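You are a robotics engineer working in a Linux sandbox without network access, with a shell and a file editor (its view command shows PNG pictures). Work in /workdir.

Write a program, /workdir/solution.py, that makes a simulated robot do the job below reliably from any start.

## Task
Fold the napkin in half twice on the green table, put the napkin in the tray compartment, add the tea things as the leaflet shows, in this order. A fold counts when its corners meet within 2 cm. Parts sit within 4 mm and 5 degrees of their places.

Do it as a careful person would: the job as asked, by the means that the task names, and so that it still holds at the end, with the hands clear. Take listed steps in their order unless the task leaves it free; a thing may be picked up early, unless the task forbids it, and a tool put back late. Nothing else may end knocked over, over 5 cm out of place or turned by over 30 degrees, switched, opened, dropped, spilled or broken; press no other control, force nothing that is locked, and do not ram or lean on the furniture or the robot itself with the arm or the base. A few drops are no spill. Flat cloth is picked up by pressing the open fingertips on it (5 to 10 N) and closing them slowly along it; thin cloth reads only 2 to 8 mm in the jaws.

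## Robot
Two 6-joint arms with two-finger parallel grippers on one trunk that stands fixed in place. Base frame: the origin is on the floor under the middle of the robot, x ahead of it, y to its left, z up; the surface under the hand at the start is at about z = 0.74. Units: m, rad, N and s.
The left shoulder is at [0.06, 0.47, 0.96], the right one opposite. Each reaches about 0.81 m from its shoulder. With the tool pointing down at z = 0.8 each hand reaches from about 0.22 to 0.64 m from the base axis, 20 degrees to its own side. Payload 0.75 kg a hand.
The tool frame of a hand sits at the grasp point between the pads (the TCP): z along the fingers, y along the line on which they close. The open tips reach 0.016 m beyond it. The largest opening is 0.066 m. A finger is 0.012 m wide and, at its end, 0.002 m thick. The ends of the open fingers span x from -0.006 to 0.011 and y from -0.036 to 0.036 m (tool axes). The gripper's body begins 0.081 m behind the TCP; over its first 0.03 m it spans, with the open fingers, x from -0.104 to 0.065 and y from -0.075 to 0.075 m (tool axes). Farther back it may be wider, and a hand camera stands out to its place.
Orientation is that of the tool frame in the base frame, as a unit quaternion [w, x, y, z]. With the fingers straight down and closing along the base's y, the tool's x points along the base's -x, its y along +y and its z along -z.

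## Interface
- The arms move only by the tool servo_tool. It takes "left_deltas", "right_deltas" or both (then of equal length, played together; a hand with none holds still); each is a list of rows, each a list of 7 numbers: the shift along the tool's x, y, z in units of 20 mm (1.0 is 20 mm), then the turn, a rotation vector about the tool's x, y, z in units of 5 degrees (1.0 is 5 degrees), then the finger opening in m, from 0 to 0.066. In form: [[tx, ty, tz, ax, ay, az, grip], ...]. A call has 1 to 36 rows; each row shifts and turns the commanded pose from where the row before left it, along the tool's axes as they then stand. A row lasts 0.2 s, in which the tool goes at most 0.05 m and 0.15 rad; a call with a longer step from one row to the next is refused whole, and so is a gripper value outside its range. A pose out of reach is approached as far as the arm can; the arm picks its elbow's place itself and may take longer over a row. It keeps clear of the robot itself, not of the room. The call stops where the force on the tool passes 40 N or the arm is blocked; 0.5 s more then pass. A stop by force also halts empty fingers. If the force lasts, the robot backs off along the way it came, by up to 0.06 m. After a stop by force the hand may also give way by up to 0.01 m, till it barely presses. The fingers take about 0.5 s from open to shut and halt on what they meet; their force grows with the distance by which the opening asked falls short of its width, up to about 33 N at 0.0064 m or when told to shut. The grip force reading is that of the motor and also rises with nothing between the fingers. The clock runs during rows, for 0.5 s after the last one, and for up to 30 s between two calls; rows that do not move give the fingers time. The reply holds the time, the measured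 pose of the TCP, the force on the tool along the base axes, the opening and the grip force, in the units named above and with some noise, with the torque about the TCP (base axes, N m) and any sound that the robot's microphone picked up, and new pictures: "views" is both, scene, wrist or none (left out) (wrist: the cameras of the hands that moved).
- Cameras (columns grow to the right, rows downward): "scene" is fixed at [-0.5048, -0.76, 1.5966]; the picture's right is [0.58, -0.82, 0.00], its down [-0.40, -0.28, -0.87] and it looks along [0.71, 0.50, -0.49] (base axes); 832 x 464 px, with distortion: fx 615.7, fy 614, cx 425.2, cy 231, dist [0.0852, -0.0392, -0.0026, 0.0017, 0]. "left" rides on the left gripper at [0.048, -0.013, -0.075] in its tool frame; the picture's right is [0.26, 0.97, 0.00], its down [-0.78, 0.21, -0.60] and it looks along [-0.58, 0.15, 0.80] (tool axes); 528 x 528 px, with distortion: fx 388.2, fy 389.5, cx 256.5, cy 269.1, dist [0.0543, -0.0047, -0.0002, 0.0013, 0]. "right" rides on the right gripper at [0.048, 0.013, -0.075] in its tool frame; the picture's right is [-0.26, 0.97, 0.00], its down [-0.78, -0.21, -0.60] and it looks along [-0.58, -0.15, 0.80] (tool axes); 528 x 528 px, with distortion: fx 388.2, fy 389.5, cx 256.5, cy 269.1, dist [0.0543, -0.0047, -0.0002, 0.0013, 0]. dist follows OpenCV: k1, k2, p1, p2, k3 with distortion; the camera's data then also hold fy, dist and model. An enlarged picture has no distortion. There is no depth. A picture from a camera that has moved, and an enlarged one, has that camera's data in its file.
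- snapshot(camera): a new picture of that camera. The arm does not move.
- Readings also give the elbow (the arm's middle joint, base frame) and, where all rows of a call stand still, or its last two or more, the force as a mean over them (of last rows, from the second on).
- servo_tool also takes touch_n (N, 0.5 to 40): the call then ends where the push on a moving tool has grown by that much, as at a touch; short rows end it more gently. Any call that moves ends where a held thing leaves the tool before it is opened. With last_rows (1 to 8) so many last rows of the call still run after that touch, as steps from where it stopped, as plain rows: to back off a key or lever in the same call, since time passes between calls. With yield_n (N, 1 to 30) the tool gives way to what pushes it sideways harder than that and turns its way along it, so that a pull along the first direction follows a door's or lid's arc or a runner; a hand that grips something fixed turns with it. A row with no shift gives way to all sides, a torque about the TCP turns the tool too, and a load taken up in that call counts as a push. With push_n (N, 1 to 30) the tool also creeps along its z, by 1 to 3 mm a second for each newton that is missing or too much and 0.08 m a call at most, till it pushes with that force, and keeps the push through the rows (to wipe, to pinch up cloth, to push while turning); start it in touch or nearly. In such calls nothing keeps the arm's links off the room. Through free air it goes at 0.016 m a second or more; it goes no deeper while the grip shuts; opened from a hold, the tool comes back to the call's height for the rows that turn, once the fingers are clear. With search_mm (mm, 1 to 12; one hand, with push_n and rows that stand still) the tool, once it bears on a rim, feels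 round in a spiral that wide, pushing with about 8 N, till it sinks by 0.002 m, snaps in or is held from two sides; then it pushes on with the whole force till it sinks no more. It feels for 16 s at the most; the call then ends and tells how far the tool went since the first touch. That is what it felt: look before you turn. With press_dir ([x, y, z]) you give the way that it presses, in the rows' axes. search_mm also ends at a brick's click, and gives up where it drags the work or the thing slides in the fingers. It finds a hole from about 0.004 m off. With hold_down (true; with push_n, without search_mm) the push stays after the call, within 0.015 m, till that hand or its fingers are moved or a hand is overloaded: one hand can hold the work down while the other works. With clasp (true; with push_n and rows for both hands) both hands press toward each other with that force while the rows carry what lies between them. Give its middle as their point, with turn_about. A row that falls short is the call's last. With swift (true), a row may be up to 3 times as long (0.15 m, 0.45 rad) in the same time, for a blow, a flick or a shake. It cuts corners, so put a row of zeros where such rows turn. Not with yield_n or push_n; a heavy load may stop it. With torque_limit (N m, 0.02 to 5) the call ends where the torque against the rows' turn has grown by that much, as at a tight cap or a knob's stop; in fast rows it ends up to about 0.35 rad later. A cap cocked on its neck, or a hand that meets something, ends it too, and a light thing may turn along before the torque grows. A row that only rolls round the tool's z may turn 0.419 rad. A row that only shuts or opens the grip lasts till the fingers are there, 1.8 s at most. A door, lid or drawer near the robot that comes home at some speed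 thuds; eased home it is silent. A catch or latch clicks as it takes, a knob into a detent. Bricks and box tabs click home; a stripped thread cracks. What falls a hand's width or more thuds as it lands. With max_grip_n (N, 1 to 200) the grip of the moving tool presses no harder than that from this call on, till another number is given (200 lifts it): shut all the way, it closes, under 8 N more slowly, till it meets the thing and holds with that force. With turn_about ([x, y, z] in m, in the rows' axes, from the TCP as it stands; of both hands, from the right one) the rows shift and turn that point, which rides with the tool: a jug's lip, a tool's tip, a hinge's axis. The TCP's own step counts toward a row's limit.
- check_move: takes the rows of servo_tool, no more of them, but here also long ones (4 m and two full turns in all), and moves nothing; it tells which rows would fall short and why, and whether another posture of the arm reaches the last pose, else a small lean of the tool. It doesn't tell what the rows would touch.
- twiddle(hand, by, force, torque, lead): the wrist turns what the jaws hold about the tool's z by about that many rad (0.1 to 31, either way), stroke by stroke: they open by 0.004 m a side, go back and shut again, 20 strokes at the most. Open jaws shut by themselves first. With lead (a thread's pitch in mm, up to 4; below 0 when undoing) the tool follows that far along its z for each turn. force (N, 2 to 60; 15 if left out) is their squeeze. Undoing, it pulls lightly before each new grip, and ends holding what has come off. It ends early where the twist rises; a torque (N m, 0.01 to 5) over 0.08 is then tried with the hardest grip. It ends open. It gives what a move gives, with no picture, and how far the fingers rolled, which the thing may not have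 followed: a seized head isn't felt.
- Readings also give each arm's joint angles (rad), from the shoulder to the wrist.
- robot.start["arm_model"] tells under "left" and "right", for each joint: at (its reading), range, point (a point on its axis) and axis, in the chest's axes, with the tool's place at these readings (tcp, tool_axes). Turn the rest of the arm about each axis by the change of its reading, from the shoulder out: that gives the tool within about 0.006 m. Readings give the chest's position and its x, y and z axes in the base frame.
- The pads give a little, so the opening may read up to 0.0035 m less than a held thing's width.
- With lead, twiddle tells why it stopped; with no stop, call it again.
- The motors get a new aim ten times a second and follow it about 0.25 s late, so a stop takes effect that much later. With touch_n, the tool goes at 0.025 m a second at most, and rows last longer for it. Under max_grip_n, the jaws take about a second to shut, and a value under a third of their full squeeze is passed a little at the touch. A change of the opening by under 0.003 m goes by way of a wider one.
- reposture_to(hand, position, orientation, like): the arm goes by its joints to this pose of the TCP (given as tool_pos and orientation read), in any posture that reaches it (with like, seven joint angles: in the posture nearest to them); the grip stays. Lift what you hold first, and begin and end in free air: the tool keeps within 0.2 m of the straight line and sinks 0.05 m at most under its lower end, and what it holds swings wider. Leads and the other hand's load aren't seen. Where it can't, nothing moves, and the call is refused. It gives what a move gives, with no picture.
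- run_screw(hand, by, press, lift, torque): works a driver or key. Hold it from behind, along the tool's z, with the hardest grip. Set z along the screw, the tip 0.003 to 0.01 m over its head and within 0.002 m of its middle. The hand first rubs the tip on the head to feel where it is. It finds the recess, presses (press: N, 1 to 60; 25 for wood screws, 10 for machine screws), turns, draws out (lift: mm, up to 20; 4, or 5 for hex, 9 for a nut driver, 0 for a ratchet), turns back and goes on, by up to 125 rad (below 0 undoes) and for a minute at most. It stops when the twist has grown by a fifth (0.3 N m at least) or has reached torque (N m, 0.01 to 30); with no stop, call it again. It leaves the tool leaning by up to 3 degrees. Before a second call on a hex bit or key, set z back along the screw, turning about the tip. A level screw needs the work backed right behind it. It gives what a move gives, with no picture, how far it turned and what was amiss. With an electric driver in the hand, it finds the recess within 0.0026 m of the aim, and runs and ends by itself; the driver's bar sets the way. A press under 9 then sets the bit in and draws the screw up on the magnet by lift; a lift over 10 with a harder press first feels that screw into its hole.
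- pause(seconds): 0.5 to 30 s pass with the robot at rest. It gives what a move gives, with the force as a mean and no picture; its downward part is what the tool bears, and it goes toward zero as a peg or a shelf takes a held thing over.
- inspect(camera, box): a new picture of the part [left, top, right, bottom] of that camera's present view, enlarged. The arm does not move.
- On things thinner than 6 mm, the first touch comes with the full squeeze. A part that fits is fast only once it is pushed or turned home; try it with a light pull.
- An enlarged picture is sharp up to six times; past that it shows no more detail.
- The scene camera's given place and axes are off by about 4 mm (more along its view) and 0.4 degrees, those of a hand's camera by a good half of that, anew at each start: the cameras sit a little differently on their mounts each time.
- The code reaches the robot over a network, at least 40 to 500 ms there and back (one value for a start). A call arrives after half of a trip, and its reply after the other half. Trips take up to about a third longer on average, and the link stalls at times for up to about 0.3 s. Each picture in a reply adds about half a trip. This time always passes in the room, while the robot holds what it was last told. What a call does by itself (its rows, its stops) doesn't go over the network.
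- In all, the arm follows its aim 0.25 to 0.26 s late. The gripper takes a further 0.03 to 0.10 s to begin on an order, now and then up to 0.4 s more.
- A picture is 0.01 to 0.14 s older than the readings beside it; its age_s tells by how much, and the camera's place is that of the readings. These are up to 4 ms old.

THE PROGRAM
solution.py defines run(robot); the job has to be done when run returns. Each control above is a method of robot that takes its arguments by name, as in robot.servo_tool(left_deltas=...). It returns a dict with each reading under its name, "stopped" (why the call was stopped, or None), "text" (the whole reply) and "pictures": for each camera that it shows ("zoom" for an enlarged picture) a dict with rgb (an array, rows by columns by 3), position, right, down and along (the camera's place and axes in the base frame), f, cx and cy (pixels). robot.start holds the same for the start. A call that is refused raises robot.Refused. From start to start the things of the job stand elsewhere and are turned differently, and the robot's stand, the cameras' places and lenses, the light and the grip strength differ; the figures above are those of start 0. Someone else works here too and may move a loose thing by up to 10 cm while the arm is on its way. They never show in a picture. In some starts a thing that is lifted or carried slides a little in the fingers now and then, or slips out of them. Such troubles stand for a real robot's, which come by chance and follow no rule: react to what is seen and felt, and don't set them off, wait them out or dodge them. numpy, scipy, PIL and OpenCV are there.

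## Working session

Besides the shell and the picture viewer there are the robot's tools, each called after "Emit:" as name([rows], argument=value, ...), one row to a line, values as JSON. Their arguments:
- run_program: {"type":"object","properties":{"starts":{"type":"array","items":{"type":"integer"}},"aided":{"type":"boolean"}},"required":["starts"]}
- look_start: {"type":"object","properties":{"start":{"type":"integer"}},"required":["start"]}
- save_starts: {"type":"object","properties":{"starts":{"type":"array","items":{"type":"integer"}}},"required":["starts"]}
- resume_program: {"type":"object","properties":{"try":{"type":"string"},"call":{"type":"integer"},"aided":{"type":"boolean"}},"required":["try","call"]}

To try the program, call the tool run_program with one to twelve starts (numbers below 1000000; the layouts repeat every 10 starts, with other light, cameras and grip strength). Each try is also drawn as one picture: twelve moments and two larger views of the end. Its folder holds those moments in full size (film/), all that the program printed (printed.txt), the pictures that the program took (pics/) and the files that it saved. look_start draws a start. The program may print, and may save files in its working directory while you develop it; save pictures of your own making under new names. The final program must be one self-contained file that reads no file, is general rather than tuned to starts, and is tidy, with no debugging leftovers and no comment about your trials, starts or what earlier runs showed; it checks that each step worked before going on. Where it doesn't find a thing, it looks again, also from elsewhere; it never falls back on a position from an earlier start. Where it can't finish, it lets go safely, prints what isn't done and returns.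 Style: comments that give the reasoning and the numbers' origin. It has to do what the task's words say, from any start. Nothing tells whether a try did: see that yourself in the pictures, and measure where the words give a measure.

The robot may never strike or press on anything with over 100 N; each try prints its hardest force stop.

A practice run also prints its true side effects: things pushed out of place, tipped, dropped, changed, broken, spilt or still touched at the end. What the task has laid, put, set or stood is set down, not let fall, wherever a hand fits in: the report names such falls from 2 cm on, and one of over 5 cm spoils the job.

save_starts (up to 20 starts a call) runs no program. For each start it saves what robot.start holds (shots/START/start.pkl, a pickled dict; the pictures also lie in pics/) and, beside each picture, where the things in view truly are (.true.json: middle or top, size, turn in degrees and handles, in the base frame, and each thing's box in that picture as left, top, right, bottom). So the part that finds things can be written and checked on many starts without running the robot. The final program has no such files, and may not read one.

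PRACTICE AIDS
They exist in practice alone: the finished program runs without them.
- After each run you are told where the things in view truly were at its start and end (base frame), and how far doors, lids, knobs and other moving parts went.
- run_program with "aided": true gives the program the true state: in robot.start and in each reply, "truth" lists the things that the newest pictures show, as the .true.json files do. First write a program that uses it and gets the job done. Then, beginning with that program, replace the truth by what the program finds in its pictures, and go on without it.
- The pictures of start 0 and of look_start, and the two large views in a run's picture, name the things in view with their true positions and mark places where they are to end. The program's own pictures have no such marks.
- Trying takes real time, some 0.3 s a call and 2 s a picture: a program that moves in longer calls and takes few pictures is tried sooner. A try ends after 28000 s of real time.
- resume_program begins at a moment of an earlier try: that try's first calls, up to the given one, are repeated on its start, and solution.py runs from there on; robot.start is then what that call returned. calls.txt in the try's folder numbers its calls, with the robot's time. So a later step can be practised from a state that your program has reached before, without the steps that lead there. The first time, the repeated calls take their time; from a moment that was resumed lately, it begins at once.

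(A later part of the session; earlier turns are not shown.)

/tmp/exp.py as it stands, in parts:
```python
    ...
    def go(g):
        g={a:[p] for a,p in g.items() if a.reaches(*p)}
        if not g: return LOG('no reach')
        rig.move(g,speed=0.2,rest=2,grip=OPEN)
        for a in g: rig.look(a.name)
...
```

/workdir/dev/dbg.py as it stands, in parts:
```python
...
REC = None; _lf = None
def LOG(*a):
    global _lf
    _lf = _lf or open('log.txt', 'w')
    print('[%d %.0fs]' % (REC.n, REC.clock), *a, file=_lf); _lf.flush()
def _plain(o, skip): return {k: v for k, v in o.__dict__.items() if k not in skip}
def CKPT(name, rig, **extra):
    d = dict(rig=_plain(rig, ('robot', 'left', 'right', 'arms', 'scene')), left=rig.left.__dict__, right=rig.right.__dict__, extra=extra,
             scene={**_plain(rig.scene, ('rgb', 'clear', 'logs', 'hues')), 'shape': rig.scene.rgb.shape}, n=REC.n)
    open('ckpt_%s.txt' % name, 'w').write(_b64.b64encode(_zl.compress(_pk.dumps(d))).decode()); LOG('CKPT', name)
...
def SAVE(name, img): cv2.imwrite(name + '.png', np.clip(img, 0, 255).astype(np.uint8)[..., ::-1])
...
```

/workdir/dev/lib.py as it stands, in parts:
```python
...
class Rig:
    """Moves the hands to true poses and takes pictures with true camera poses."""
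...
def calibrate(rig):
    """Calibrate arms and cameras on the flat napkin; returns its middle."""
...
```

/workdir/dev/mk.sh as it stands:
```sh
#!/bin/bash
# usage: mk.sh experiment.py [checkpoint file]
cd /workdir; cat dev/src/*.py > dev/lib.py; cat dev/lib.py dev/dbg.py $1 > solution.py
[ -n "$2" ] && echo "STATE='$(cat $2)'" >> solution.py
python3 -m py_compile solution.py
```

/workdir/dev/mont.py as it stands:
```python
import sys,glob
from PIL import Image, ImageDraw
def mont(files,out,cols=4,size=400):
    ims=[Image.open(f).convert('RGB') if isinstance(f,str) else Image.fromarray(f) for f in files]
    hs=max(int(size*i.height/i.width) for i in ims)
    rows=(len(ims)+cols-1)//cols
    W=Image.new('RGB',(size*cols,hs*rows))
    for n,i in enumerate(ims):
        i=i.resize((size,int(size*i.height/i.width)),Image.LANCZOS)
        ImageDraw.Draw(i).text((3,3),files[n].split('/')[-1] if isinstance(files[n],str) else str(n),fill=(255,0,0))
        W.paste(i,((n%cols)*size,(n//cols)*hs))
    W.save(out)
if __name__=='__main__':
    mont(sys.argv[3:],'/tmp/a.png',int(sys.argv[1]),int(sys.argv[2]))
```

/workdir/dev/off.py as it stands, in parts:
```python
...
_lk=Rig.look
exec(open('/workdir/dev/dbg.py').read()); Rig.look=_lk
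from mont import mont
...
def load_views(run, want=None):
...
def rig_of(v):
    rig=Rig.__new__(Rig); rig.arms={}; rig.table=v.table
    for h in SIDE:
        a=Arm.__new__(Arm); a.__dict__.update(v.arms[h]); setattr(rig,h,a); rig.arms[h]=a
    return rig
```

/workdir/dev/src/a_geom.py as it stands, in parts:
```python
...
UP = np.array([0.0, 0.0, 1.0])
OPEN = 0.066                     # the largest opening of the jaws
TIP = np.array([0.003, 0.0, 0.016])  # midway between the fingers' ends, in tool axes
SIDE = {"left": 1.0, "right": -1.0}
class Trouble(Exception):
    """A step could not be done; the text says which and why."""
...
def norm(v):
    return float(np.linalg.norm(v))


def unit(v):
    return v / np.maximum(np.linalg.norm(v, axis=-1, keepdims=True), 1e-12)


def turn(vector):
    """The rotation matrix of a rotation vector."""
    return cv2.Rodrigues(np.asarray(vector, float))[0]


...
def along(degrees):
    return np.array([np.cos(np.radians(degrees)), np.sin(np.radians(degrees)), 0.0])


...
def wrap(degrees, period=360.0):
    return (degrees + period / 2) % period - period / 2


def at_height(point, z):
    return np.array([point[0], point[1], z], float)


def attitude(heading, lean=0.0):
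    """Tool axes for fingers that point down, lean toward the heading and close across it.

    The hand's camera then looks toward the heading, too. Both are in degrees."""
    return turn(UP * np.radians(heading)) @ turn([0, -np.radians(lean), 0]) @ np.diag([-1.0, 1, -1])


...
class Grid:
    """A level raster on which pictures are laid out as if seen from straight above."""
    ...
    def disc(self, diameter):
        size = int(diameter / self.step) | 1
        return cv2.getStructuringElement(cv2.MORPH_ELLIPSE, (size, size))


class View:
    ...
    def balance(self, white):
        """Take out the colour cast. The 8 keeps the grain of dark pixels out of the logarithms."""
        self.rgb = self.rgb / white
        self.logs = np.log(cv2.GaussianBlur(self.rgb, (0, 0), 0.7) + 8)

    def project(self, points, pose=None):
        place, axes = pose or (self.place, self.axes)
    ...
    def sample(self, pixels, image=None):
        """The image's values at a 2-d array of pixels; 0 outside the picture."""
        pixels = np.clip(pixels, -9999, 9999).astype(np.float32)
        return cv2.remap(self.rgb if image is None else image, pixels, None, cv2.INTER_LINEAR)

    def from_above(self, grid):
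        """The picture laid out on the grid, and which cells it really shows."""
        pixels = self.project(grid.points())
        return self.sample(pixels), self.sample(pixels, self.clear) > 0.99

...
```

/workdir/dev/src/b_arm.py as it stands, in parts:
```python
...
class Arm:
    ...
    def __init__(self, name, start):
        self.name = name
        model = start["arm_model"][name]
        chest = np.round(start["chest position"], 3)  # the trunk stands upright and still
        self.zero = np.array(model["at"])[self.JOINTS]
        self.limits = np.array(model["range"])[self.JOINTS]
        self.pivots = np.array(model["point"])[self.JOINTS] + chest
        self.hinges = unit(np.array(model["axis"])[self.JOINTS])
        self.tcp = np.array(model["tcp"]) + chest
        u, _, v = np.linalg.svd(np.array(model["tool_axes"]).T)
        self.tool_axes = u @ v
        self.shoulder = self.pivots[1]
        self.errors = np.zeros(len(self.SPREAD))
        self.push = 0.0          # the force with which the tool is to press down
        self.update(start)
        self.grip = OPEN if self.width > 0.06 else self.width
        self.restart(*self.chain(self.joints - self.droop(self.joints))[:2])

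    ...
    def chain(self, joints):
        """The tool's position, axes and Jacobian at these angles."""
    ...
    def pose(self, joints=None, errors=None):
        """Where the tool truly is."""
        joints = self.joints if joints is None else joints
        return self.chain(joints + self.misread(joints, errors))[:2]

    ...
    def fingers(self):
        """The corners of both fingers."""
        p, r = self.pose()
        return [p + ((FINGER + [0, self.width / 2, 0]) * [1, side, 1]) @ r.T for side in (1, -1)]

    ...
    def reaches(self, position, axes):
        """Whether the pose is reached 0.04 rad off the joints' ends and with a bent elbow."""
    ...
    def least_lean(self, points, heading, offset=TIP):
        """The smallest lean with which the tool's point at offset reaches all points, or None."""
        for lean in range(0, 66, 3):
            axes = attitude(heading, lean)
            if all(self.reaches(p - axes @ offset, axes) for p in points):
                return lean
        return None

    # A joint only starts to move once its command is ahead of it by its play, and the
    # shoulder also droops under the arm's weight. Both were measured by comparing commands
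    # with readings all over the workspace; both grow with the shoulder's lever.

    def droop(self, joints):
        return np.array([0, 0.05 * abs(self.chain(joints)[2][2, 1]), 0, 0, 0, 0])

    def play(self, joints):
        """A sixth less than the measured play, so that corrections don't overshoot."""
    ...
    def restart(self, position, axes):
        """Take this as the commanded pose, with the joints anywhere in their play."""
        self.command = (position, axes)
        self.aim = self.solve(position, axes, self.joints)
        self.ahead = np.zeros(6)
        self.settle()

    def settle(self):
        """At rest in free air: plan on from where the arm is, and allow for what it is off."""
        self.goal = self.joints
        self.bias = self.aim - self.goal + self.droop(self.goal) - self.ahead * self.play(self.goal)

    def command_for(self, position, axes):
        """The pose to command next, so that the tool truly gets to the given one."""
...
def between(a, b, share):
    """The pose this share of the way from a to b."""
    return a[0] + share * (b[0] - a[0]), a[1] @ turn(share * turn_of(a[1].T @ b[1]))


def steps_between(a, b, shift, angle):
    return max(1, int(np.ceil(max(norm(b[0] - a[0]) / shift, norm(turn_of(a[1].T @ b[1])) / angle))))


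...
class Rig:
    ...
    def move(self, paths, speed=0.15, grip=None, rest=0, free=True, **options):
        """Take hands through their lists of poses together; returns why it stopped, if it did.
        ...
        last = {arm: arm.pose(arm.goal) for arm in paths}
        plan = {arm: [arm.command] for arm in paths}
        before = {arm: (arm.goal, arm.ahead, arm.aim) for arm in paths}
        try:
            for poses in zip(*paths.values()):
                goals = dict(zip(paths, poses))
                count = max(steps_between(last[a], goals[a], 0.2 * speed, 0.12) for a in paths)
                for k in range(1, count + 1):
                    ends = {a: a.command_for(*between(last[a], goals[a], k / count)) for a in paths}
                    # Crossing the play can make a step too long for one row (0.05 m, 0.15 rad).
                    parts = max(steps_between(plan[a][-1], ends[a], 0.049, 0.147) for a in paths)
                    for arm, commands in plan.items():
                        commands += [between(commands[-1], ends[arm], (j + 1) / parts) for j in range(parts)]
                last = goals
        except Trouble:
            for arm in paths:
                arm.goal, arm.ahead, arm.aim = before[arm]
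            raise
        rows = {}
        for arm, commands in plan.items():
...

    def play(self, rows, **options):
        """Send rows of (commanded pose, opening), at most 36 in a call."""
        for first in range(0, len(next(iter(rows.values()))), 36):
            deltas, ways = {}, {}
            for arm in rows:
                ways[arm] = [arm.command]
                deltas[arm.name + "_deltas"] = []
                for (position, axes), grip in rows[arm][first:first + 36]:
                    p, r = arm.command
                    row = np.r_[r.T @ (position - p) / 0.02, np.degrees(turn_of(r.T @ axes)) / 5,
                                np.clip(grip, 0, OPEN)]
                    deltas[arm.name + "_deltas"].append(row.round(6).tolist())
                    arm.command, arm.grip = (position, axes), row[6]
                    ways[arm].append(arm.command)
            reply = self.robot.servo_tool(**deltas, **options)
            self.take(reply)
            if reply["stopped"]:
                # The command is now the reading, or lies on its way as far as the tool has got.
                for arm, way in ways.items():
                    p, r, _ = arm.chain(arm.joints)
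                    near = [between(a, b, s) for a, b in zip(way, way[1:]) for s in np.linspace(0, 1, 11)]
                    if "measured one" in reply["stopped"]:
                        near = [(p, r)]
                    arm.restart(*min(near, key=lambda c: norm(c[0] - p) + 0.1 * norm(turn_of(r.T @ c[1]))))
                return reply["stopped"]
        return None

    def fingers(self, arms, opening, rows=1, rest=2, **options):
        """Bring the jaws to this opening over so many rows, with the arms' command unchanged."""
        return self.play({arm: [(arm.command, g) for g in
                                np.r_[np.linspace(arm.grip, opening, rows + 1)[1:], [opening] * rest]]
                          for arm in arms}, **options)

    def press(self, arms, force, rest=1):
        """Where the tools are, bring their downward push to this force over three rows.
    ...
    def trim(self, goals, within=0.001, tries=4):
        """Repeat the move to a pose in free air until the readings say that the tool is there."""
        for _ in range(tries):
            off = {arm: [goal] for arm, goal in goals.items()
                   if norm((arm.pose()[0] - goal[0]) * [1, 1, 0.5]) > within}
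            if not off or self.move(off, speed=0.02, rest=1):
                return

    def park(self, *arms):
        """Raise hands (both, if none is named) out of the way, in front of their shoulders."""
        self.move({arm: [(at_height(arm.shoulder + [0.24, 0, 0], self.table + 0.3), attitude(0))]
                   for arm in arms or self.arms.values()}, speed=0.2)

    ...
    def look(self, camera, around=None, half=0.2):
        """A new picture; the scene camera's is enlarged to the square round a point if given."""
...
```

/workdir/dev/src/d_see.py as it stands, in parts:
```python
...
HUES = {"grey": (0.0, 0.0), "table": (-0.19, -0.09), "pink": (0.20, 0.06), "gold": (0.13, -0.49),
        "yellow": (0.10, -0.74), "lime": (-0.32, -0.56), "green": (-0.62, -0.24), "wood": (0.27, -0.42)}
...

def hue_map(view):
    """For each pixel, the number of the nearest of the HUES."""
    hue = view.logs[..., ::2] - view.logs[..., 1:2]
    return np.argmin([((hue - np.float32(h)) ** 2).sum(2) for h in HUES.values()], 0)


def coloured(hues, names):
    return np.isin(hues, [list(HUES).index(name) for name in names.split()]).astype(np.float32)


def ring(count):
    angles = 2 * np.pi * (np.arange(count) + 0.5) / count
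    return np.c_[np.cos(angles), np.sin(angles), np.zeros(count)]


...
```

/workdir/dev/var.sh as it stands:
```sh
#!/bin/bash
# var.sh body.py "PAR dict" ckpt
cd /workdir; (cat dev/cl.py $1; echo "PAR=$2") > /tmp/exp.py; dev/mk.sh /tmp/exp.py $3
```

```bash
cd /workdir; python3 - <<'E'
p='/workdir/dev/src/b_arm.py'; s=open(p).read()
s=s.replace('''        self.push = 0.0          # the force with which the tool is to press down
''','''        self.push = 0.0          # the force with which the tool is to press down
        self.bias = np.zeros(6)  # by how much commands have to differ from the angles wanted
''')
s=s.replace('''        self.ahead = np.zeros(6)
        self.settle()
''','''        self.goal, self.ahead = self.joints, np.zeros(6)
''')
s=s.replace('''    # A joint only starts to move''','''    def stretched(self, point, axes, offset=TIP, hinge=None):
        """The pose with the tool's point at offset on this point, tilted as far as reach demands."""
        outward = np.cross(along(self.outward(point)), UP)
        hinge = outward if hinge is None else hinge * np.sign(hinge @ outward)
        for angle in np.radians(np.arange(0, 46, 2.5)):
            tilted = turn(hinge * angle) @ axes
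            if self.reaches(point - tilted @ offset, tilted):
                return point - tilted @ offset, tilted
        raise Trouble(f"the {self.name} hand can't reach {np.round(point, 3)}")

    # A joint only starts to move''')
s=s.replace('''                    ends = {a: a.command_for(*between(last[a], goals[a], k / count)) for a in paths}
                    # Crossing the play can make a step too long for one row (0.05 m, 0.15 rad).
                    parts = max(steps_between(plan[a][-1], ends[a], 0.049, 0.147) for a in paths)
''','''                    elbows = {a: a.goal[2] for a in paths}
                    ends = {a: a.command_for(*between(last[a], goals[a], k / count)) for a in paths}
                    # Crossing the play can make a step too long for one row (0.05 m, 0.15 rad).
                    # A nearly straight elbow has to turn slowly, or its friction reads as a blow.
                    parts = max(max(steps_between(plan[a][-1], ends[a], 0.049, 0.147),
                                    1 + int(abs(a.goal[2] / elbows[a] - 1) / 0.15)) for a in paths)
''')
s=s.replace('''    def play(self, rows, **options):
        """Send''','''    def go(self, paths, speed=0.15, **options):
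        """Like move, but sees it through: friction, or cloth that settles in the jaws, can
        set off a stop, so it goes on twice more, at half the speed each time."""
        for _ in range(3):
            arm = next(iter(paths))
            way = [arm.pose()] + paths[arm]
            if not self.move(paths, speed, **options):
                return
            here = arm.pose()[0]
            leg = int(np.argmin([norm(a[0] - here) + norm(b[0] - here) - norm(a[0] - b[0])
                                 for a, b in zip(way, way[1:])]))
            paths, speed = {a: path[leg:] for a, path in paths.items()}, speed / 2
        raise Trouble("something is in a hand's way")

    def play(self, rows, **options):
        """Send''')
s=s.replace('''        self.move({arm: [(at_height(arm.shoulder + [0.24, 0, 0], self.table + 0.3), attitude(0))]
                   for arm in arms or self.arms.values()}, speed=0.2)''','''        self.go({arm: [(at_height(arm.shoulder + [0.24, 0, 0], self.table + 0.3), attitude(0))]
                 for arm in arms or self.arms.values()}, speed=0.2)''')
open(p,'w').write(s)
E
cat > dev/src/e_tray.py <<'E'


# ---------------------------------------------------------------- the tray

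TRAY_SIZE = np.array([0.34, 0.25])
TRAY_RIM, TRAY_FLOOR = 0.024, 0.006      # heights above the table
# Places from the tray's middle, x toward the recesses, measured in pictures from above.
COMPARTMENT = (-0.048, 0.0)
RECESSES = {"left": (0.118, 0.085), "middle": (0.118, 0.0), "right": (0.118, -0.08)}


class Tray:
    def __init__(self, middle, heading):
        self.middle, self.heading = middle, heading

    def point(self, place, height=0.0):
        return self.middle + place[0] * along(self.heading) + place[1] * along(self.heading + 90) + height * UP

    def distance(self, points):
        """How far points lie outside the tray, seen from above; below 0 inside."""
        beyond = np.abs((points - self.middle) @ np.array([along(self.heading), along(self.heading + 90)]).T)
        return (beyond - TRAY_SIZE / 2).max(-1)


def largest_patch(mask):
    """The outline of the largest connected patch, as cells; None if there is none to speak of."""
    contours = cv2.findContours(mask.astype(np.uint8), cv2.RETR_EXTERNAL, cv2.CHAIN_APPROX_NONE)[0]
    return max((c[:, 0] for c in contours if cv2.contourArea(c) > 500), key=cv2.contourArea, default=None)


def find_tray(rig):
    """Look for the tray with the right hand, from elsewhere each time it isn't seen whole."""
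    arm = rig.right
    sweep = [at_height(arm.shoulder + 0.43 * along(angle), rig.table) for angle in (20, 0, 45, -20)]
    around = sweep.pop(0)
    for heading in (10, -15, 35, 10, -15, 35):
        rig.go({arm: [arm.stretched(around - 0.12 * along(heading) + 0.265 * UP, attitude(heading, -10))]},
               speed=0.2, grip=OPEN, rest=2)
        view = rig.look(arm.name)
        grid = Grid(around + TRAY_RIM * UP, 0.4, 0.002)
        pixels = view.project(grid.points())
        patch = largest_patch(view.sample(pixels, coloured(view, "wood")) > 0.5)
        if patch is None:
            around = sweep.pop(0) if sweep else around
            continue
        cell, size, angle = cv2.minAreaRect(patch)
        around = at_height(grid.point(cell), rig.table)
        if np.abs(np.sort(size)[::-1] * grid.step - TRAY_SIZE).max() < 0.02:
            # The recesses lie in shade, which tells the tray's two ends apart.
            def shade(tray):
                rims = np.array([tray.point(place, TRAY_RIM) for place in RECESSES.values()])[:, None]
                inner, outer = (view.sample(view.project(rims + r * ring(24)), view.logs) for r in (0.021, 0.038))
                return np.median(outer - inner)
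            heading = angle + 90 * (size[0] < size[1])
            return max((Tray(around, wrap(heading + back)) for back in (0, 180)), key=shade)
    raise Trouble("the tray was not found")
E
cat > dev/src/f_napkin.py <<'E'


# ---------------------------------------------------------------- the napkin
#
# Pinching crumples this cloth, so corners are never pinched. Both hands pinch the line of the
# fold and lift it until the halves hang side by side, which brings their corners together.
# Then they draw it along while they lower it, so that it comes to lie from the corners on.

NAPKIN = 0.32                            # its side
TOE = np.array([0.008, 0.0, 0.0156])     # the corner of a fingertip that a leaning hand stands on


class Cloth:
    """The smallest rectangle round the napkin, and the views that show it there."""

    def __init__(self, grid, outline, views):
        cell, size, angle = cv2.minAreaRect(outline)
        self.middle, self.views = grid.point(cell), views
        self.heading = wrap(angle, 90)
        self.ahead, self.left = along(self.heading), along(self.heading + 90)
        self.depth, self.width = (np.ptp(grid.point(outline) @ way) for way in (self.ahead, self.left))
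        self.fill = cv2.contourArea(cv2.convexHull(outline)) / (size[0] * size[1])

    def folds(self):
        """How often it has been neatly folded in half; None if it lies any other way.

        A fold's ridge takes up as much as 3 cm of a half; corners 2 cm apart add 1 cm to it."""
        sides = np.array([self.depth, self.width])
        whole, halved = np.abs(sides - NAPKIN + 0.01) < 0.03, np.abs(sides - NAPKIN / 2 + 0.012) < 0.026
        return int(halved.sum()) if (whole | halved).all() and self.fill > 0.85 else None


def outline_cloth(views, middle):
    """The napkin as these views show it on the level of this point, or None."""
    grid = Grid(middle, 0.36, 0.002)
    pixels = [view.project(grid.points()) for view in views]
    seen = np.array([view.sample(p, view.clear) > 0.99 for view, p in zip(views, pixels)])
    white = np.array([view.sample(p, coloured(view, "grey") * (view.rgb[..., 1] > 100)) > 0.5
                      for view, p in zip(views, pixels)])
    # What stands up from the table lands elsewhere in each view, so all of them have to agree.
    mask = (white | ~seen).all(0) & seen.any(0)
    # Closing bridges the 6 mm stripe that parts the hem from the rest.
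    mask = cv2.morphologyEx(mask.astype(np.uint8), cv2.MORPH_CLOSE, grid.disc(0.014))
    ground = np.any([view.sample(p, coloured(view, "table wood")) > 0.5 for view, p in zip(views, pixels)], 0)
    printed = np.any([view.sample(p, coloured(view, "yellow lime pink")) > 0.5 for view, p in zip(views, pixels)], 0)
    best, most = None, 100
    for contour in cv2.findContours(mask, cv2.RETR_EXTERNAL, cv2.CHAIN_APPROX_NONE)[0]:
        inside = cv2.fillPoly(np.zeros_like(mask), [contour], 1)
        border = (cv2.dilate(inside, grid.disc(0.02)) > inside) & seen.any(0)
        # The leaflet and the floor are white, too, but the print and the ground round it tell.
        count = printed[inside > 0].sum()
        if count > most and ground[border].mean() > 0.6:
            best, most = Cloth(grid, contour[:, 0], views), count
    return best


def find_cloth(rig, around):
    """Look at the napkin on the table from both sides, till it is in the middle of the views."""
    cloth = None
    for aside in ((0, 0, 0), (0.08, 0, 0), (-0.08, 0.1, 0), (0, -0.2, 0)):
        around = cloth.middle if cloth else around + aside
        rig.go({arm: [arm.stretched(around + [-0.05, 0.18 * SIDE[name], 0.24], attitude(-78 * SIDE[name]))]
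                for name, arm in rig.arms.items()}, speed=0.2, grip=OPEN, rest=2)
        cloth = outline_cloth([rig.look(name) for name in rig.arms], around)
        if cloth and norm(cloth.middle - around) < 0.05:
            return cloth
    raise Trouble("the napkin was not found")


def find_table_edge(cloth):
    """How near the robot (x) the table is seen to reach in front of the napkin."""
    xs = np.arange(cloth.middle[0] - cloth.depth / 2 - 0.012, 0.1, -0.002)
    points = np.array([[[x, cloth.middle[1] + y, cloth.middle[2]] for y in np.linspace(-0.25, 0.25, 51)] for x in xs])
    green = sum(view.sample(view.project(points), coloured(view, "table") * view.clear * (view.rgb[..., 1] > 70))
                for view in cloth.views)
    return xs[max(np.argmin(np.r_[green.sum(1) > 1.5, False]) - 1, 0)]


def lies_as_seen(rig, cloth, arms):
    """Whether these hands still see the napkin's print where it was."""
    grid = Grid(cloth.middle, 0.2, 0.002)

    def hues(view):
        image, seen = view.from_above(grid)
        return cv2.GaussianBlur(np.diff(np.log(image + 8)), (0, 0), 3), cv2.erode(np.uint8(seen), grid.disc(0.02)) > 0

    before, now = [hues(view) for view in cloth.views], [hues(rig.look(arm.name)) for arm in arms]
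    pairs = np.concatenate([np.stack([a[seen & also], b[seen & also]]) for a, seen in before for b, also in now], 1)
    pairs = (pairs - pairs.mean(1, keepdims=True)).reshape(2, -1)
    NOTE("likeness", np.corrcoef(pairs)[0, 1])
    return np.corrcoef(pairs)[0, 1] > 0.7


def on_toe(point, axes):
    return point - axes @ TOE, axes


def pinch(rig, holds, layers):
    """From just above, pinch the cloth at each hand's (point, axes); returns whether all hold."""
    rig.trim({arm: on_toe(point + 0.008 * UP, axes) for arm, (point, axes) in holds.items()}, 0.002, 2)
    rig.move({arm: [on_toe(*hold)] for arm, hold in holds.items()}, speed=0.03, free=False)
    opening = max(arm.grip for arm in holds)
    for force in (8, 11):
        for _ in range(5):
            rig.press(holds, force)
            # The robot may take the sliding cloth for a thing that is lost, and stop.
            if not rig.fingers(holds, 0, rows=max(1, int(max(arm.width for arm in holds) / 0.0109)), rest=0):
                break
        NOTE("pinch", [(arm.width, arm.squeeze) for arm in holds])
        # A doubled layer reads 1.5 to 1.9 mm in the jaws, two of them 2 to 2.6 mm.
        held = min(arm.width for arm in holds) > (0.0008, 0.00185)[layers - 1]
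        if held:
            break
        rig.fingers(holds, opening, rows=4)  # still pressing, which spreads the cloth again
    rig.press(holds, 0, rest=2)
    return held


def fold(rig, cloth, holds, opening, way, shift):
    """Fold along the line through the holds, laying it down toward way, shifted by shift.

    Returns False, with the napkin not lifted, if it has been moved or could not be pinched."""
    def over(height):
        return {arm: [arm.stretched(point + height * UP, axes, TOE, hinge)] for arm, (point, axes) in holds.items()}

    def path(*stations):
        return {arm: [arm.stretched(point + shift + gone * way + height * UP,
                                    turn(hinge * np.radians(roll)) @ axes, TOE, hinge)
                      for gone, height, roll in stations] for arm, (point, axes) in holds.items()}

    hinge = np.cross(UP, way)
    hang = (NAPKIN - opening) / 2  # what lay between the fingers ends up inside the jaws
    # The hands roll over as they go down, so that the ridge in their jaws comes to lie as well.
    lift = path((-0.15, hang + 0.012, 0))
    lay = path((-0.125, hang - 0.01, 5), (-0.08, hang - 0.055, 15), (-0.03, 0.04, 22), (0, 0.008, 25))
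    leave = path((0.02, 0.04, 25), (0.01, 0.09, 5))

    rig.go(over(0.04), grip=opening, speed=0.1, rest=1)
    if not lies_as_seen(rig, cloth, holds):
        return False
    rig.go(over(0.016), speed=0.1, rest=1)
    if not pinch(rig, holds, cloth.folds() + 1):
        rig.go(over(0.06), speed=0.07)
        return False
    rig.go({arm: rise + lift[arm] for arm, rise in over(0.08).items()}, speed=0.07, rest=2)
    NOTE("up", [(arm.width, arm.squeeze) for arm in holds])
    rig.go(lay, speed=0.06, rest=1)
    NOTE("down", [(arm.width, arm.squeeze) for arm in holds])
    rig.fingers(holds, 0.02, rows=2)  # any wider, and the fingers would push the layers apart
    rig.go(leave, speed=0.08)
    return True


def fold_first(rig, cloth):
    """Fold the far half onto the near one; returns where the napkin then is."""
    # The second fold needs both hands on one line, so the half is laid midway between the
    # shoulders, and as near them as the table's edge and the robot's platform (0.31 m) allow.
    end = np.array([max(find_table_edge(cloth) + 0.03, 0.315), 0, rig.table])
    holds = {}
    for name, arm in rig.arms.items():
        point = cloth.middle + SIDE[name] * (cloth.width / 2 - 0.045) * cloth.left
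        heading = cloth.heading - 90 * SIDE[name]
        holds[arm] = point, attitude(heading, max(12, arm.least_lean([point + 0.08 * UP], heading) or 0))
    rig.go({arm: [arm.stretched(point + 0.12 * UP, axes)] for arm, (point, axes) in holds.items()})
    done = fold(rig, cloth, holds, 0.045, along(180), end - cloth.middle)
    return end + [0.07, 0, 0] if done else cloth.middle


def fold_second(rig, cloth):
    """Fold the left half onto the right one; returns where the napkin then is."""
    far, near = (cloth.middle + (cloth.depth / 2 - inset) * cloth.ahead for inset in (0.032, 0.125))
    # With 33 degrees more lean, the near hand's camera box fits under the far hand's body.
    lean = min(rig.right.least_lean([far + 0.02 * UP], cloth.heading) or 0, 15)
    holds = {rig.right: (far, attitude(cloth.heading, lean)), rig.left: (near, attitude(cloth.heading, lean + 33))}
    beside = on_toe(near + [0, 0.22, 0.16], holds[rig.left][1])
    rig.go({rig.left: [beside]}, speed=0.2)
    rig.go({rig.right: [rig.right.stretched(far + 0.06 * UP, holds[rig.right][1], TOE, cloth.ahead)]})
    rig.go({rig.left: [on_toe(near + [-0.015, 0, 0.06], holds[rig.left][1])]})
    # Only jaws opened all the way gather up enough of the inner layer to hold it.
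    end = np.array([cloth.middle[0], -0.04, rig.table])
    done = fold(rig, cloth, holds, OPEN, -cloth.left, end - cloth.middle)
    p, axes = rig.left.pose()
    rig.go({rig.left: [(p + [-0.015, 0, 0.01], axes), beside]})
    p, axes = rig.right.pose()
    rig.go({rig.right: [(p + [0, -0.12, 0.08], axes)]})
    return end + 0.065 * cloth.left if done else cloth.middle


def fold_napkin(rig, around):
    """Fold the napkin twice; returns it as it then lies."""
    for _ in range(7):
        cloth = find_cloth(rig, around)
        NOTE("cloth", cloth.middle, cloth.heading, cloth.depth, cloth.width, cloth.fill, cloth.folds())
        if cloth.folds() == 2:
            return cloth
        if cloth.folds() is None:
            raise Trouble("the napkin lies neither flat nor neatly folded")
        around = (fold_first, fold_second)[cloth.folds()](rig, cloth)
    raise Trouble("the napkin could not be pinched")


def stow_napkin(rig, cloth):
    """Take the folded napkin by the ridge of its last fold and draw it into the compartment."""
    arm = rig.right
    tray = find_tray(rig)
    ridge = cloth.middle - (cloth.width / 2 - 0.008) * cloth.left

    def held(point, roll):
        return arm.stretched(point, turn(cloth.ahead * np.radians(roll)) @ attitude(cloth.heading), TOE, cloth.ahead)

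    rig.go({arm: [held(ridge - 0.03 * cloth.left + 0.07 * UP, 20)]}, grip=0.045, rest=1)
    lies_as_seen(rig, cloth, [arm])
    rig.go({arm: [held(ridge - 0.005 * cloth.left + 0.02 * UP, 20)]}, speed=0.1, rest=1)
    rig.trim({arm: held(ridge + 0.009 * UP, 20)}, 0.002, 2)
    rig.look(arm.name)
    rig.fingers([arm], 0, rows=2, rest=0)
    NOTE("ridge", arm.width, arm.squeeze)
    end = tray.point(COMPARTMENT, TRAY_FLOOR) + ridge - cloth.middle
    way = unit(end - ridge)
    # Kept low, most of the napkin stays lying, so that its layers don't fall open.
    rig.go({arm: [held(ridge + 0.02 * way + 0.025 * UP, 35), held(ridge + 0.07 * way + 0.045 * UP, 40),
                  held(end - 0.02 * way + 0.033 * UP, 40), held(end + 0.008 * UP, 35)]}, speed=0.07, rest=1)
    NOTE("down", arm.width, arm.squeeze)
    rig.fingers([arm], 0.016, rows=2)
    rig.go({arm: [held(end + 0.03 * way + 0.04 * UP, 35), held(end + 0.03 * way + 0.12 * UP, 0)]}, speed=0.1)
    return find_tray(rig)
E
python3 - <<'E'
p='/workdir/dev/src/d_see.py'; s=open(p).read()
a=s.index('def hue_map'); b=s.index('def ring(')
s=s[:a]+'''def coloured(view, names):
    """1 for the pixels whose nearest hue is one of those named, else 0."""
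    if view.hues is None:
        hue = view.logs[..., ::2] - view.logs[..., 1:2]
        view.hues = np.argmin([((hue - np.float32(h)) ** 2).sum(2) for h in HUES.values()], 0)
    return np.float32([name in names.split() for name in HUES])[view.hues]


'''+s[b:]
open(p,'w').write(s)
p='/workdir/dev/src/a_geom.py'; s=open(p).read()
s=s.replace('''0.7) + 8)
''','''0.7) + 8)
        self.hues = None
''')
open(p,'w').write(s)
p='/workdir/dev/src/b_arm.py'; s=open(p).read()
s=s.replace('''                    p, r, _ = arm.chain(arm.joints)
                    near =''','''                    if rows[arm][0][1] != rows[arm][-1][1]:
                        arm.grip = arm.width  # the jaws were on their way, too
                    p, r, _ = arm.chain(arm.joints)
                    near =''')
open(p,'w').write(s)
p='/workdir/dev/dbg.py'; s=open(p).read()
s=s.replace("def _plain(","def NOTE(*a):\n    a=[round(float(x),4) if isinstance(x,(float,np.floating)) else x for x in a]\n    (LOG if REC else print)(*a)\ndef _plain(")
open(p,'w').write(s)
E
cat > /tmp/w.py <<'E'
exec(open('/workdir/dev/off.py').read())
import time
for s in (3,4,5,7,8,9):
    V=load_views(f'runs/024_start{s}',lambda d:d['caller'][-1]=='go' and d['n']<30)
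    t=time.time(); c=outline_cloth(V[:2],np.array([0.48,0.04,V[0].table])); print(c.middle,np.array([c.heading,c.depth,c.width,c.fill]),c.folds(),find_table_edge(c),time.time()-t)
    v=[v for v in V[2:] if v.camera=='right'][0]; rig=rig_of(v); rig.go=lambda *a,**k:None; rig.look=lambda n:v
    t=find_tray(rig); print('   ',t.middle,t.heading)
E
python3 /tmp/w.py
```

```text
[0.4724 0.0411 0.7409] [3.3997 0.3218 0.3205 0.9975] 0 0.25346523801706955 0.2282094955444336
    [ 0.4671 -0.3129  0.7409] 0.0
[0.4731 0.0406 0.7393] [3.0448 0.3224 0.3217 0.9968] 0 0.2539382796073019 0.21541380882263184
    [ 0.4631 -0.3149  0.7393] 0.0
[0.4753 0.0443 0.7427] [3.9452 0.3224 0.3208 0.9932] 0 0.2560889968274147 0.1776294708251953
    [ 0.4728 -0.3108  0.7427] 0.9022212624549866
[0.471  0.0414 0.7395] [3.0128 0.3228 0.3222 0.9929] 0 0.2516249654721346 0.15264368057250977
    [ 0.4631 -0.3139  0.7395] 0.0
[0.5253 0.0373 0.7416] [2.7263 0.3214 0.3219 0.9947] 0 0.30659640960743056 0.16104459762573242
    [ 0.5151 -0.3179  0.7416] 0.0
[0.4734 0.0415 0.7407] [3.2705 0.3221 0.3218 0.9957] 0 0.25435121234312463 0.16138792037963867
    [ 0.4651 -0.3129  0.7407] 0.0
```

```bash
cd /workdir; cat > dev/hooks.py <<'E'
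def CORN(tag=''):
    t=REC.truth.get('napkin')
    if t:
        C=np.array(t['own_corners']); LOG(tag,'TRUE',C.mean(0),'top',t['top_z'],'d01,02,03,12,13,23',(1000*np.linalg.norm(C[:,None]-C,axis=2)[np.triu_indices(4,1)]).round(),((C-C.mean(0))[:,:2]*1e3).round().astype(int).tolist())
def TOPS(views,c,tag,half=0.2):
    g=Grid(c,half,half/300); L=[v.from_above(g) for v in views]; im=L[-1][0].copy(); im[~L[-1][1]]=L[0][0][~L[-1][1]]
    SAVE('s%03d_%s'%(REC.n,tag),np.rot90(im,1)[:,::-1])
_fc=find_cloth
def find_cloth(rig,around):
    c=_fc(rig,around); CORN(); 
    if c.folds()!=0: TOPS(c.views,c.middle,'cloth',0.12 if c.folds()==2 else 0.2)
    CKPT('n%d'%REC.n,rig,middle=c.middle); return c
_ft=find_tray
def find_tray(rig,*a):
    t=_ft(rig,*a); CORN('tray'); TOPS([rig.look('right')],t.middle,'tray'); CKPT('n%d'%REC.n,rig); return t
E
cat > dev/e18b.py <<'E'
def main(robot):
    rig=Rig(robot); m=calibrate(rig)
    c=fold_napkin(rig,m); rig.park(rig.left); stow_napkin(rig,c)
E
sed -i 's#cat dev/cl.py#cat dev/hooks.py#' dev/var.sh; dev/var.sh dev/e18b.py "{}"
cat > dev/logs.sh <<'E'
#!/bin/bash
# logs.sh [grep pattern] : logs of the latest run_program call; montage of its s*.png
cd /workdir; n=$(ls -d runs/* | tail -1 | cut -d_ -f1)
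for d in ${n}_*; do echo "== $d"; grep -E "${1:-.}" $d/log.txt | grep -v '^  \|^Trace\|CKPT' | cut -c1-190 | sed 's/\b0\.\([0-9]\)/.\1/g; s/, /,/g; s/  */ /g'; done
python3 dev/mont.py ${2:-6} ${3:-300} $(ls ${n}_*/s[0-9]*${4}*.png) 2>/dev/null; true
E
chmod +x dev/logs.sh
```

```text
(no output)
```

Emit:
run_program(starts=[10,11,12,13,16,18], aided=true)

```text
start 10: the program ran to its end; ended at 140 s after 79 calls; force stops 0; side effects: none; picture: runs/025_start10/film.png
truly, at the start (base frame, m): napkin middle [0.474, 0.04, 0.74], its own corners [[0.306, 0.191, 0.74], [0.323, -0.128, 0.74], [0.642, -0.112, 0.74], [0.625, 0.208, 0.74]], 100% lying open; green table top [0.614, 0.0, 0.74], turned -90.0 degrees; tray compartment top [0.418, -0.315, 0.746], turned -90.0 degrees; pink tea beaker middle [0.648, 0.395, 0.785], turned -105.0 degrees; steel tea strainer middle [0.472, 0.388, 0.773], turned -102.0 degrees; panda lid middle [0.336, 0.433, 0.759], turned -76.0 degrees; green tea caddy middle [0.578, 0.281, 0.771], turned -62.0 degrees; yellow sugar pot middle [0.427, 0.282, 0.766], turned -114.0 degrees; yellow sugar lid middle [0.343, 0.269, 0.755], turned -60.0 degrees; bamboo tea tray middle [0.466, -0.315, 0.752], turned -90.0 degrees
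truly, at the end (base frame, m): napkin middle [0.416, -0.322, 0.751], its own corners [[0.476, -0.239, 0.746], [0.468, -0.235, 0.746], [0.487, -0.244, 0.746], [0.482, -0.242, 0.749]], 21% lying open; green table top [0.614, 0.0, 0.74], turned -90.0 degrees; tray compartment top [0.418, -0.315, 0.746], turned -90.0 degrees; pink tea beaker middle [0.648, 0.395, 0.785], turned -105.0 degrees; steel tea strainer middle [0.472, 0.388, 0.773], turned -102.0 degrees; panda lid middle [0.336, 0.433, 0.759], turned -76.0 degrees; green tea caddy middle [0.578, 0.281, 0.771], turned -62.0 degrees; yellow sugar pot middle [0.427, 0.282, 0.766], turned -114.0 degrees; yellow sugar lid middle [0.343, 0.269, 0.755], turned -60.0 degrees; bamboo tea tray middle [0.466, -0.315, 0.752], turned -90.0 degrees

start 11: the program ran to its end; ended at 149 s after 79 calls; force stops 0; side effects: none; picture: runs/025_start11/film.png
truly, at the start (base frame, m): napkin middle [0.474, 0.04, 0.74], its own corners [[0.306, 0.191, 0.74], [0.323, -0.128, 0.74], [0.642, -0.112, 0.74], [0.625, 0.208, 0.74]], 100% lying open; green table top [0.614, 0.0, 0.74], turned -90.0 degrees; tray compartment top [0.418, -0.315, 0.746], turned -90.0 degrees; pink tea beaker middle [0.69, 0.318, 0.785], turned -56.0 degrees; steel tea strainer middle [0.537, 0.449, 0.773], turned -92.0 degrees; panda lid middle [0.315, 0.407, 0.759], turned -72.0 degrees; green tea caddy middle [0.692, 0.175, 0.771], turned -94.0 degrees; yellow sugar pot middle [0.556, 0.322, 0.766], turned -77.0 degrees; yellow sugar lid middle [0.475, 0.317, 0.755], turned -106.0 degrees; pink sticker tin middle [0.384, 1.035, 0.748], turned -6.0 degrees; bamboo tea tray middle [0.466, -0.315, 0.752], turned -90.0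 degrees; yellow crayon pack middle [0.524, 1.03, 0.748], turned 5.0 degrees
truly, at the end (base frame, m): napkin middle [0.414, -0.318, 0.75], its own corners [[0.49, -0.245, 0.746], [0.47, -0.24, 0.747], [0.481, -0.239, 0.746], [0.497, -0.255, 0.751]], 21% lying open; green table top [0.614, 0.0, 0.74], turned -90.0 degrees; tray compartment top [0.418, -0.315, 0.746], turned -90.0 degrees; pink tea beaker middle [0.69, 0.318, 0.785], turned -56.0 degrees; steel tea strainer middle [0.537, 0.449, 0.773], turned -92.0 degrees; panda lid middle [0.315, 0.407, 0.759], turned -72.0 degrees; green tea caddy middle [0.692, 0.175, 0.771], turned -94.0 degrees; yellow sugar pot middle [0.556, 0.322, 0.766], turned -77.0 degrees; yellow sugar lid middle [0.475, 0.317, 0.755], turned -106.0 degrees; bamboo tea tray middle [0.466, -0.315, 0.752], turned -90.0 degrees

start 12: the program ran to its end; ended at 147 s after 79 calls; force stops 0; side effects: none; picture: runs/025_start12/film.png
truly, at the start (base frame, m): napkin middle [0.474, 0.04, 0.74], its own corners [[0.306, 0.191, 0.74], [0.323, -0.128, 0.74], [0.642, -0.112, 0.74], [0.625, 0.208, 0.74]], 100% lying open; green table top [0.614, 0.0, 0.74], turned -90.0 degrees; tray compartment top [0.418, -0.315, 0.746], turned -90.0 degrees; pink tea beaker middle [0.648, 0.398, 0.785], turned -102.0 degrees; steel tea strainer middle [0.432, 0.388, 0.773], turned -56.0 degrees; panda lid middle [0.322, 0.419, 0.759], turned -69.0 degrees; green tea caddy middle [0.679, 0.177, 0.771], turned -85.0 degrees; yellow sugar pot middle [0.558, 0.32, 0.766], turned -127.0 degrees; yellow sugar lid middle [0.328, 0.297, 0.755], turned -123.0 degrees; pink sticker tin middle [0.384, 1.035, 0.748], turned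 -6.0 degrees; bamboo tea tray middle [0.466, -0.315, 0.752], turned -90.0 degrees; yellow crayon pack middle [0.524, 1.03, 0.748], turned 5.0 degrees
truly, at the end (base frame, m): napkin middle [0.414, -0.317, 0.755], its own corners [[0.484, -0.25, 0.762], [0.452, -0.255, 0.751], [0.478, -0.272, 0.766], [0.487, -0.25, 0.774]], 19% lying open; green table top [0.614, 0.0, 0.74], turned -90.0 degrees; tray compartment top [0.418, -0.315, 0.746], turned -90.0 degrees; pink tea beaker middle [0.648, 0.398, 0.785], turned -102.0 degrees; steel tea strainer middle [0.432, 0.388, 0.773], turned -56.0 degrees; panda lid middle [0.322, 0.419, 0.759], turned -69.0 degrees; green tea caddy middle [0.679, 0.177, 0.771], turned -85.0 degrees; yellow sugar pot middle [0.558, 0.32, 0.766], turned -127.0 degrees; yellow sugar lid middle [0.328, 0.297, 0.755], turned -123.0 degrees; bamboo tea tray middle [0.466, -0.315, 0.752], turned -90.0 degrees

start 13: the program ran to its end; ended at 153 s after 79 calls; force stops 0; side effects: none; picture: runs/025_start13/film.png
truly, at the start (base frame, m): napkin middle [0.474, 0.04, 0.74], its own corners [[0.306, 0.191, 0.74], [0.323, -0.128, 0.74], [0.642, -0.112, 0.74], [0.625, 0.208, 0.74]], 100% lying open; green table top [0.614, 0.0, 0.74], turned -90.0 degrees; tray compartment top [0.418, -0.315, 0.746], turned -90.0 degrees; pink tea beaker middle [0.556, 0.407, 0.785], turned -96.0 degrees; steel tea strainer middle [0.455, 0.405, 0.773], turned -81.0 degrees; panda lid middle [0.361, 0.439, 0.759], turned -78.0 degrees; green tea caddy middle [0.702, 0.286, 0.771], turned -100.0 degrees; yellow sugar pot middle [0.455, 0.327, 0.766], turned -74.0 degrees; yellow sugar lid middle [0.329, 0.306, 0.755],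 turned -61.0 degrees; pink sticker tin middle [0.384, 1.035, 0.748], turned -6.0 degrees; bamboo tea tray middle [0.466, -0.315, 0.752], turned -90.0 degrees; yellow crayon pack middle [0.524, 1.03, 0.748], turned 5.0 degrees
truly, at the end (base frame, m): napkin middle [0.415, -0.312, 0.752], its own corners [[0.475, -0.225, 0.747], [0.483, -0.233, 0.747], [0.479, -0.237, 0.746], [0.477, -0.24, 0.748]], 21% lying open; green table top [0.614, 0.0, 0.74], turned -90.0 degrees; tray compartment top [0.418, -0.315, 0.746], turned -90.0 degrees; pink tea beaker middle [0.556, 0.407, 0.785], turned -96.0 degrees; steel tea strainer middle [0.455, 0.405, 0.773], turned -81.0 degrees; panda lid middle [0.361, 0.439, 0.759], turned -78.0 degrees; green tea caddy middle [0.702, 0.286, 0.771], turned -100.0 degrees; yellow sugar pot middle [0.455, 0.327, 0.766], turned -74.0 degrees; yellow sugar lid middle [0.329, 0.306, 0.755], turned -61.0 degrees; bamboo tea tray middle [0.466, -0.315, 0.752], turned -90.0 degrees

start 16: the program ran to its end; ended at 156 s after 80 calls; force stops 0; side effects: none; picture: runs/025_start16/film.png
truly, at the start (base frame, m): napkin middle [0.474, 0.04, 0.74], its own corners [[0.306, 0.191, 0.74], [0.323, -0.128, 0.74], [0.642, -0.112, 0.74], [0.625, 0.208, 0.74]], 100% lying open; tray compartment top [0.418, -0.315, 0.746], turned -90.0 degrees; pink tea beaker middle [0.613, 0.382, 0.785], turned -85.0 degrees; steel tea strainer middle [0.499, 0.394, 0.773], turned -53.0 degrees; panda lid middle [0.314, 0.399, 0.759], turned -66.0 degrees; green tea caddy middle [0.637, 0.272, 0.771], turned -109.0 degrees; yellow sugar pot middle [0.549, 0.305, 0.766], turned -92.0 degrees; yellow sugar lid middle [0.319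, 0.262, 0.755], turned -98.0 degrees; bamboo tea tray middle [0.466, -0.315, 0.752], turned -90.0 degrees; tea tray leaflet middle [0.772, -0.272, 0.873], turned -86.0 degrees; pink sticker tin middle [0.384, 1.035, 0.748], turned -6.0 degrees
truly, at the end (base frame, m): napkin middle [0.421, -0.314, 0.75], its own corners [[0.486, -0.228, 0.747], [0.471, -0.221, 0.746], [0.491, -0.239, 0.747], [0.496, -0.246, 0.75]], 23% lying open; green table top [0.614, 0.0, 0.74], turned -90.0 degrees; tray compartment top [0.418, -0.315, 0.746], turned -90.0 degrees; pink tea beaker middle [0.613, 0.382, 0.785], turned -85.0 degrees; steel tea strainer middle [0.499, 0.394, 0.773], turned -53.0 degrees; panda lid middle [0.314, 0.399, 0.759], turned -66.0 degrees; green tea caddy middle [0.637, 0.272, 0.771], turned -109.0 degrees; yellow sugar pot middle [0.549, 0.305, 0.766], turned -92.0 degrees; yellow sugar lid middle [0.319, 0.262, 0.755], turned -98.0 degrees; bamboo tea tray middle [0.466, -0.315, 0.752], turned -90.0 degrees

start 18: the program ran to its end; ended at 149 s after 80 calls; force stops 0; side effects: none; picture: runs/025_start18/film.png
truly, at the start (base frame, m): napkin middle [0.524, 0.04, 0.74], its own corners [[0.356, 0.191, 0.74], [0.373, -0.128, 0.74], [0.692, -0.112, 0.74], [0.675, 0.208, 0.74]], 100% lying open; green table top [0.664, 0.0, 0.74], turned -90.0 degrees; pink tea beaker middle [0.713, 0.334, 0.785], turned -111.0 degrees; steel tea strainer middle [0.618, 0.33, 0.773], turned -75.0 degrees; panda lid middle [0.391, 0.447, 0.759], turned -68.0 degrees; green tea caddy middle [0.643, 0.245, 0.771], turned -85.0 degrees; yellow sugar pot middle [0.53, 0.33, 0.766], turned -115.0 degrees; yellow sugar lid middle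 [0.438, 0.332, 0.755], turned -86.0 degrees; pink sticker tin middle [0.434, 1.035, 0.748], turned -6.0 degrees; bamboo tea tray middle [0.516, -0.315, 0.752], turned -90.0 degrees
truly, at the end (base frame, m): napkin middle [0.457, -0.325, 0.751], its own corners [[0.516, -0.239, 0.746], [0.523, -0.247, 0.746], [0.519, -0.24, 0.746], [0.513, -0.274, 0.779]], 20% lying open; green table top [0.664, 0.0, 0.74], turned -90.0 degrees; tray compartment top [0.468, -0.315, 0.746], turned -90.0 degrees; pink tea beaker middle [0.713, 0.334, 0.785], turned -111.0 degrees; steel tea strainer middle [0.618, 0.33, 0.773], turned -75.0 degrees; panda lid middle [0.391, 0.447, 0.759], turned -68.0 degrees; green tea caddy middle [0.643, 0.245, 0.771], turned -85.0 degrees; yellow sugar pot middle [0.53, 0.33, 0.766], turned -115.0 degrees; bamboo tea tray middle [0.516, -0.315, 0.752], turned -90.0 degrees
```

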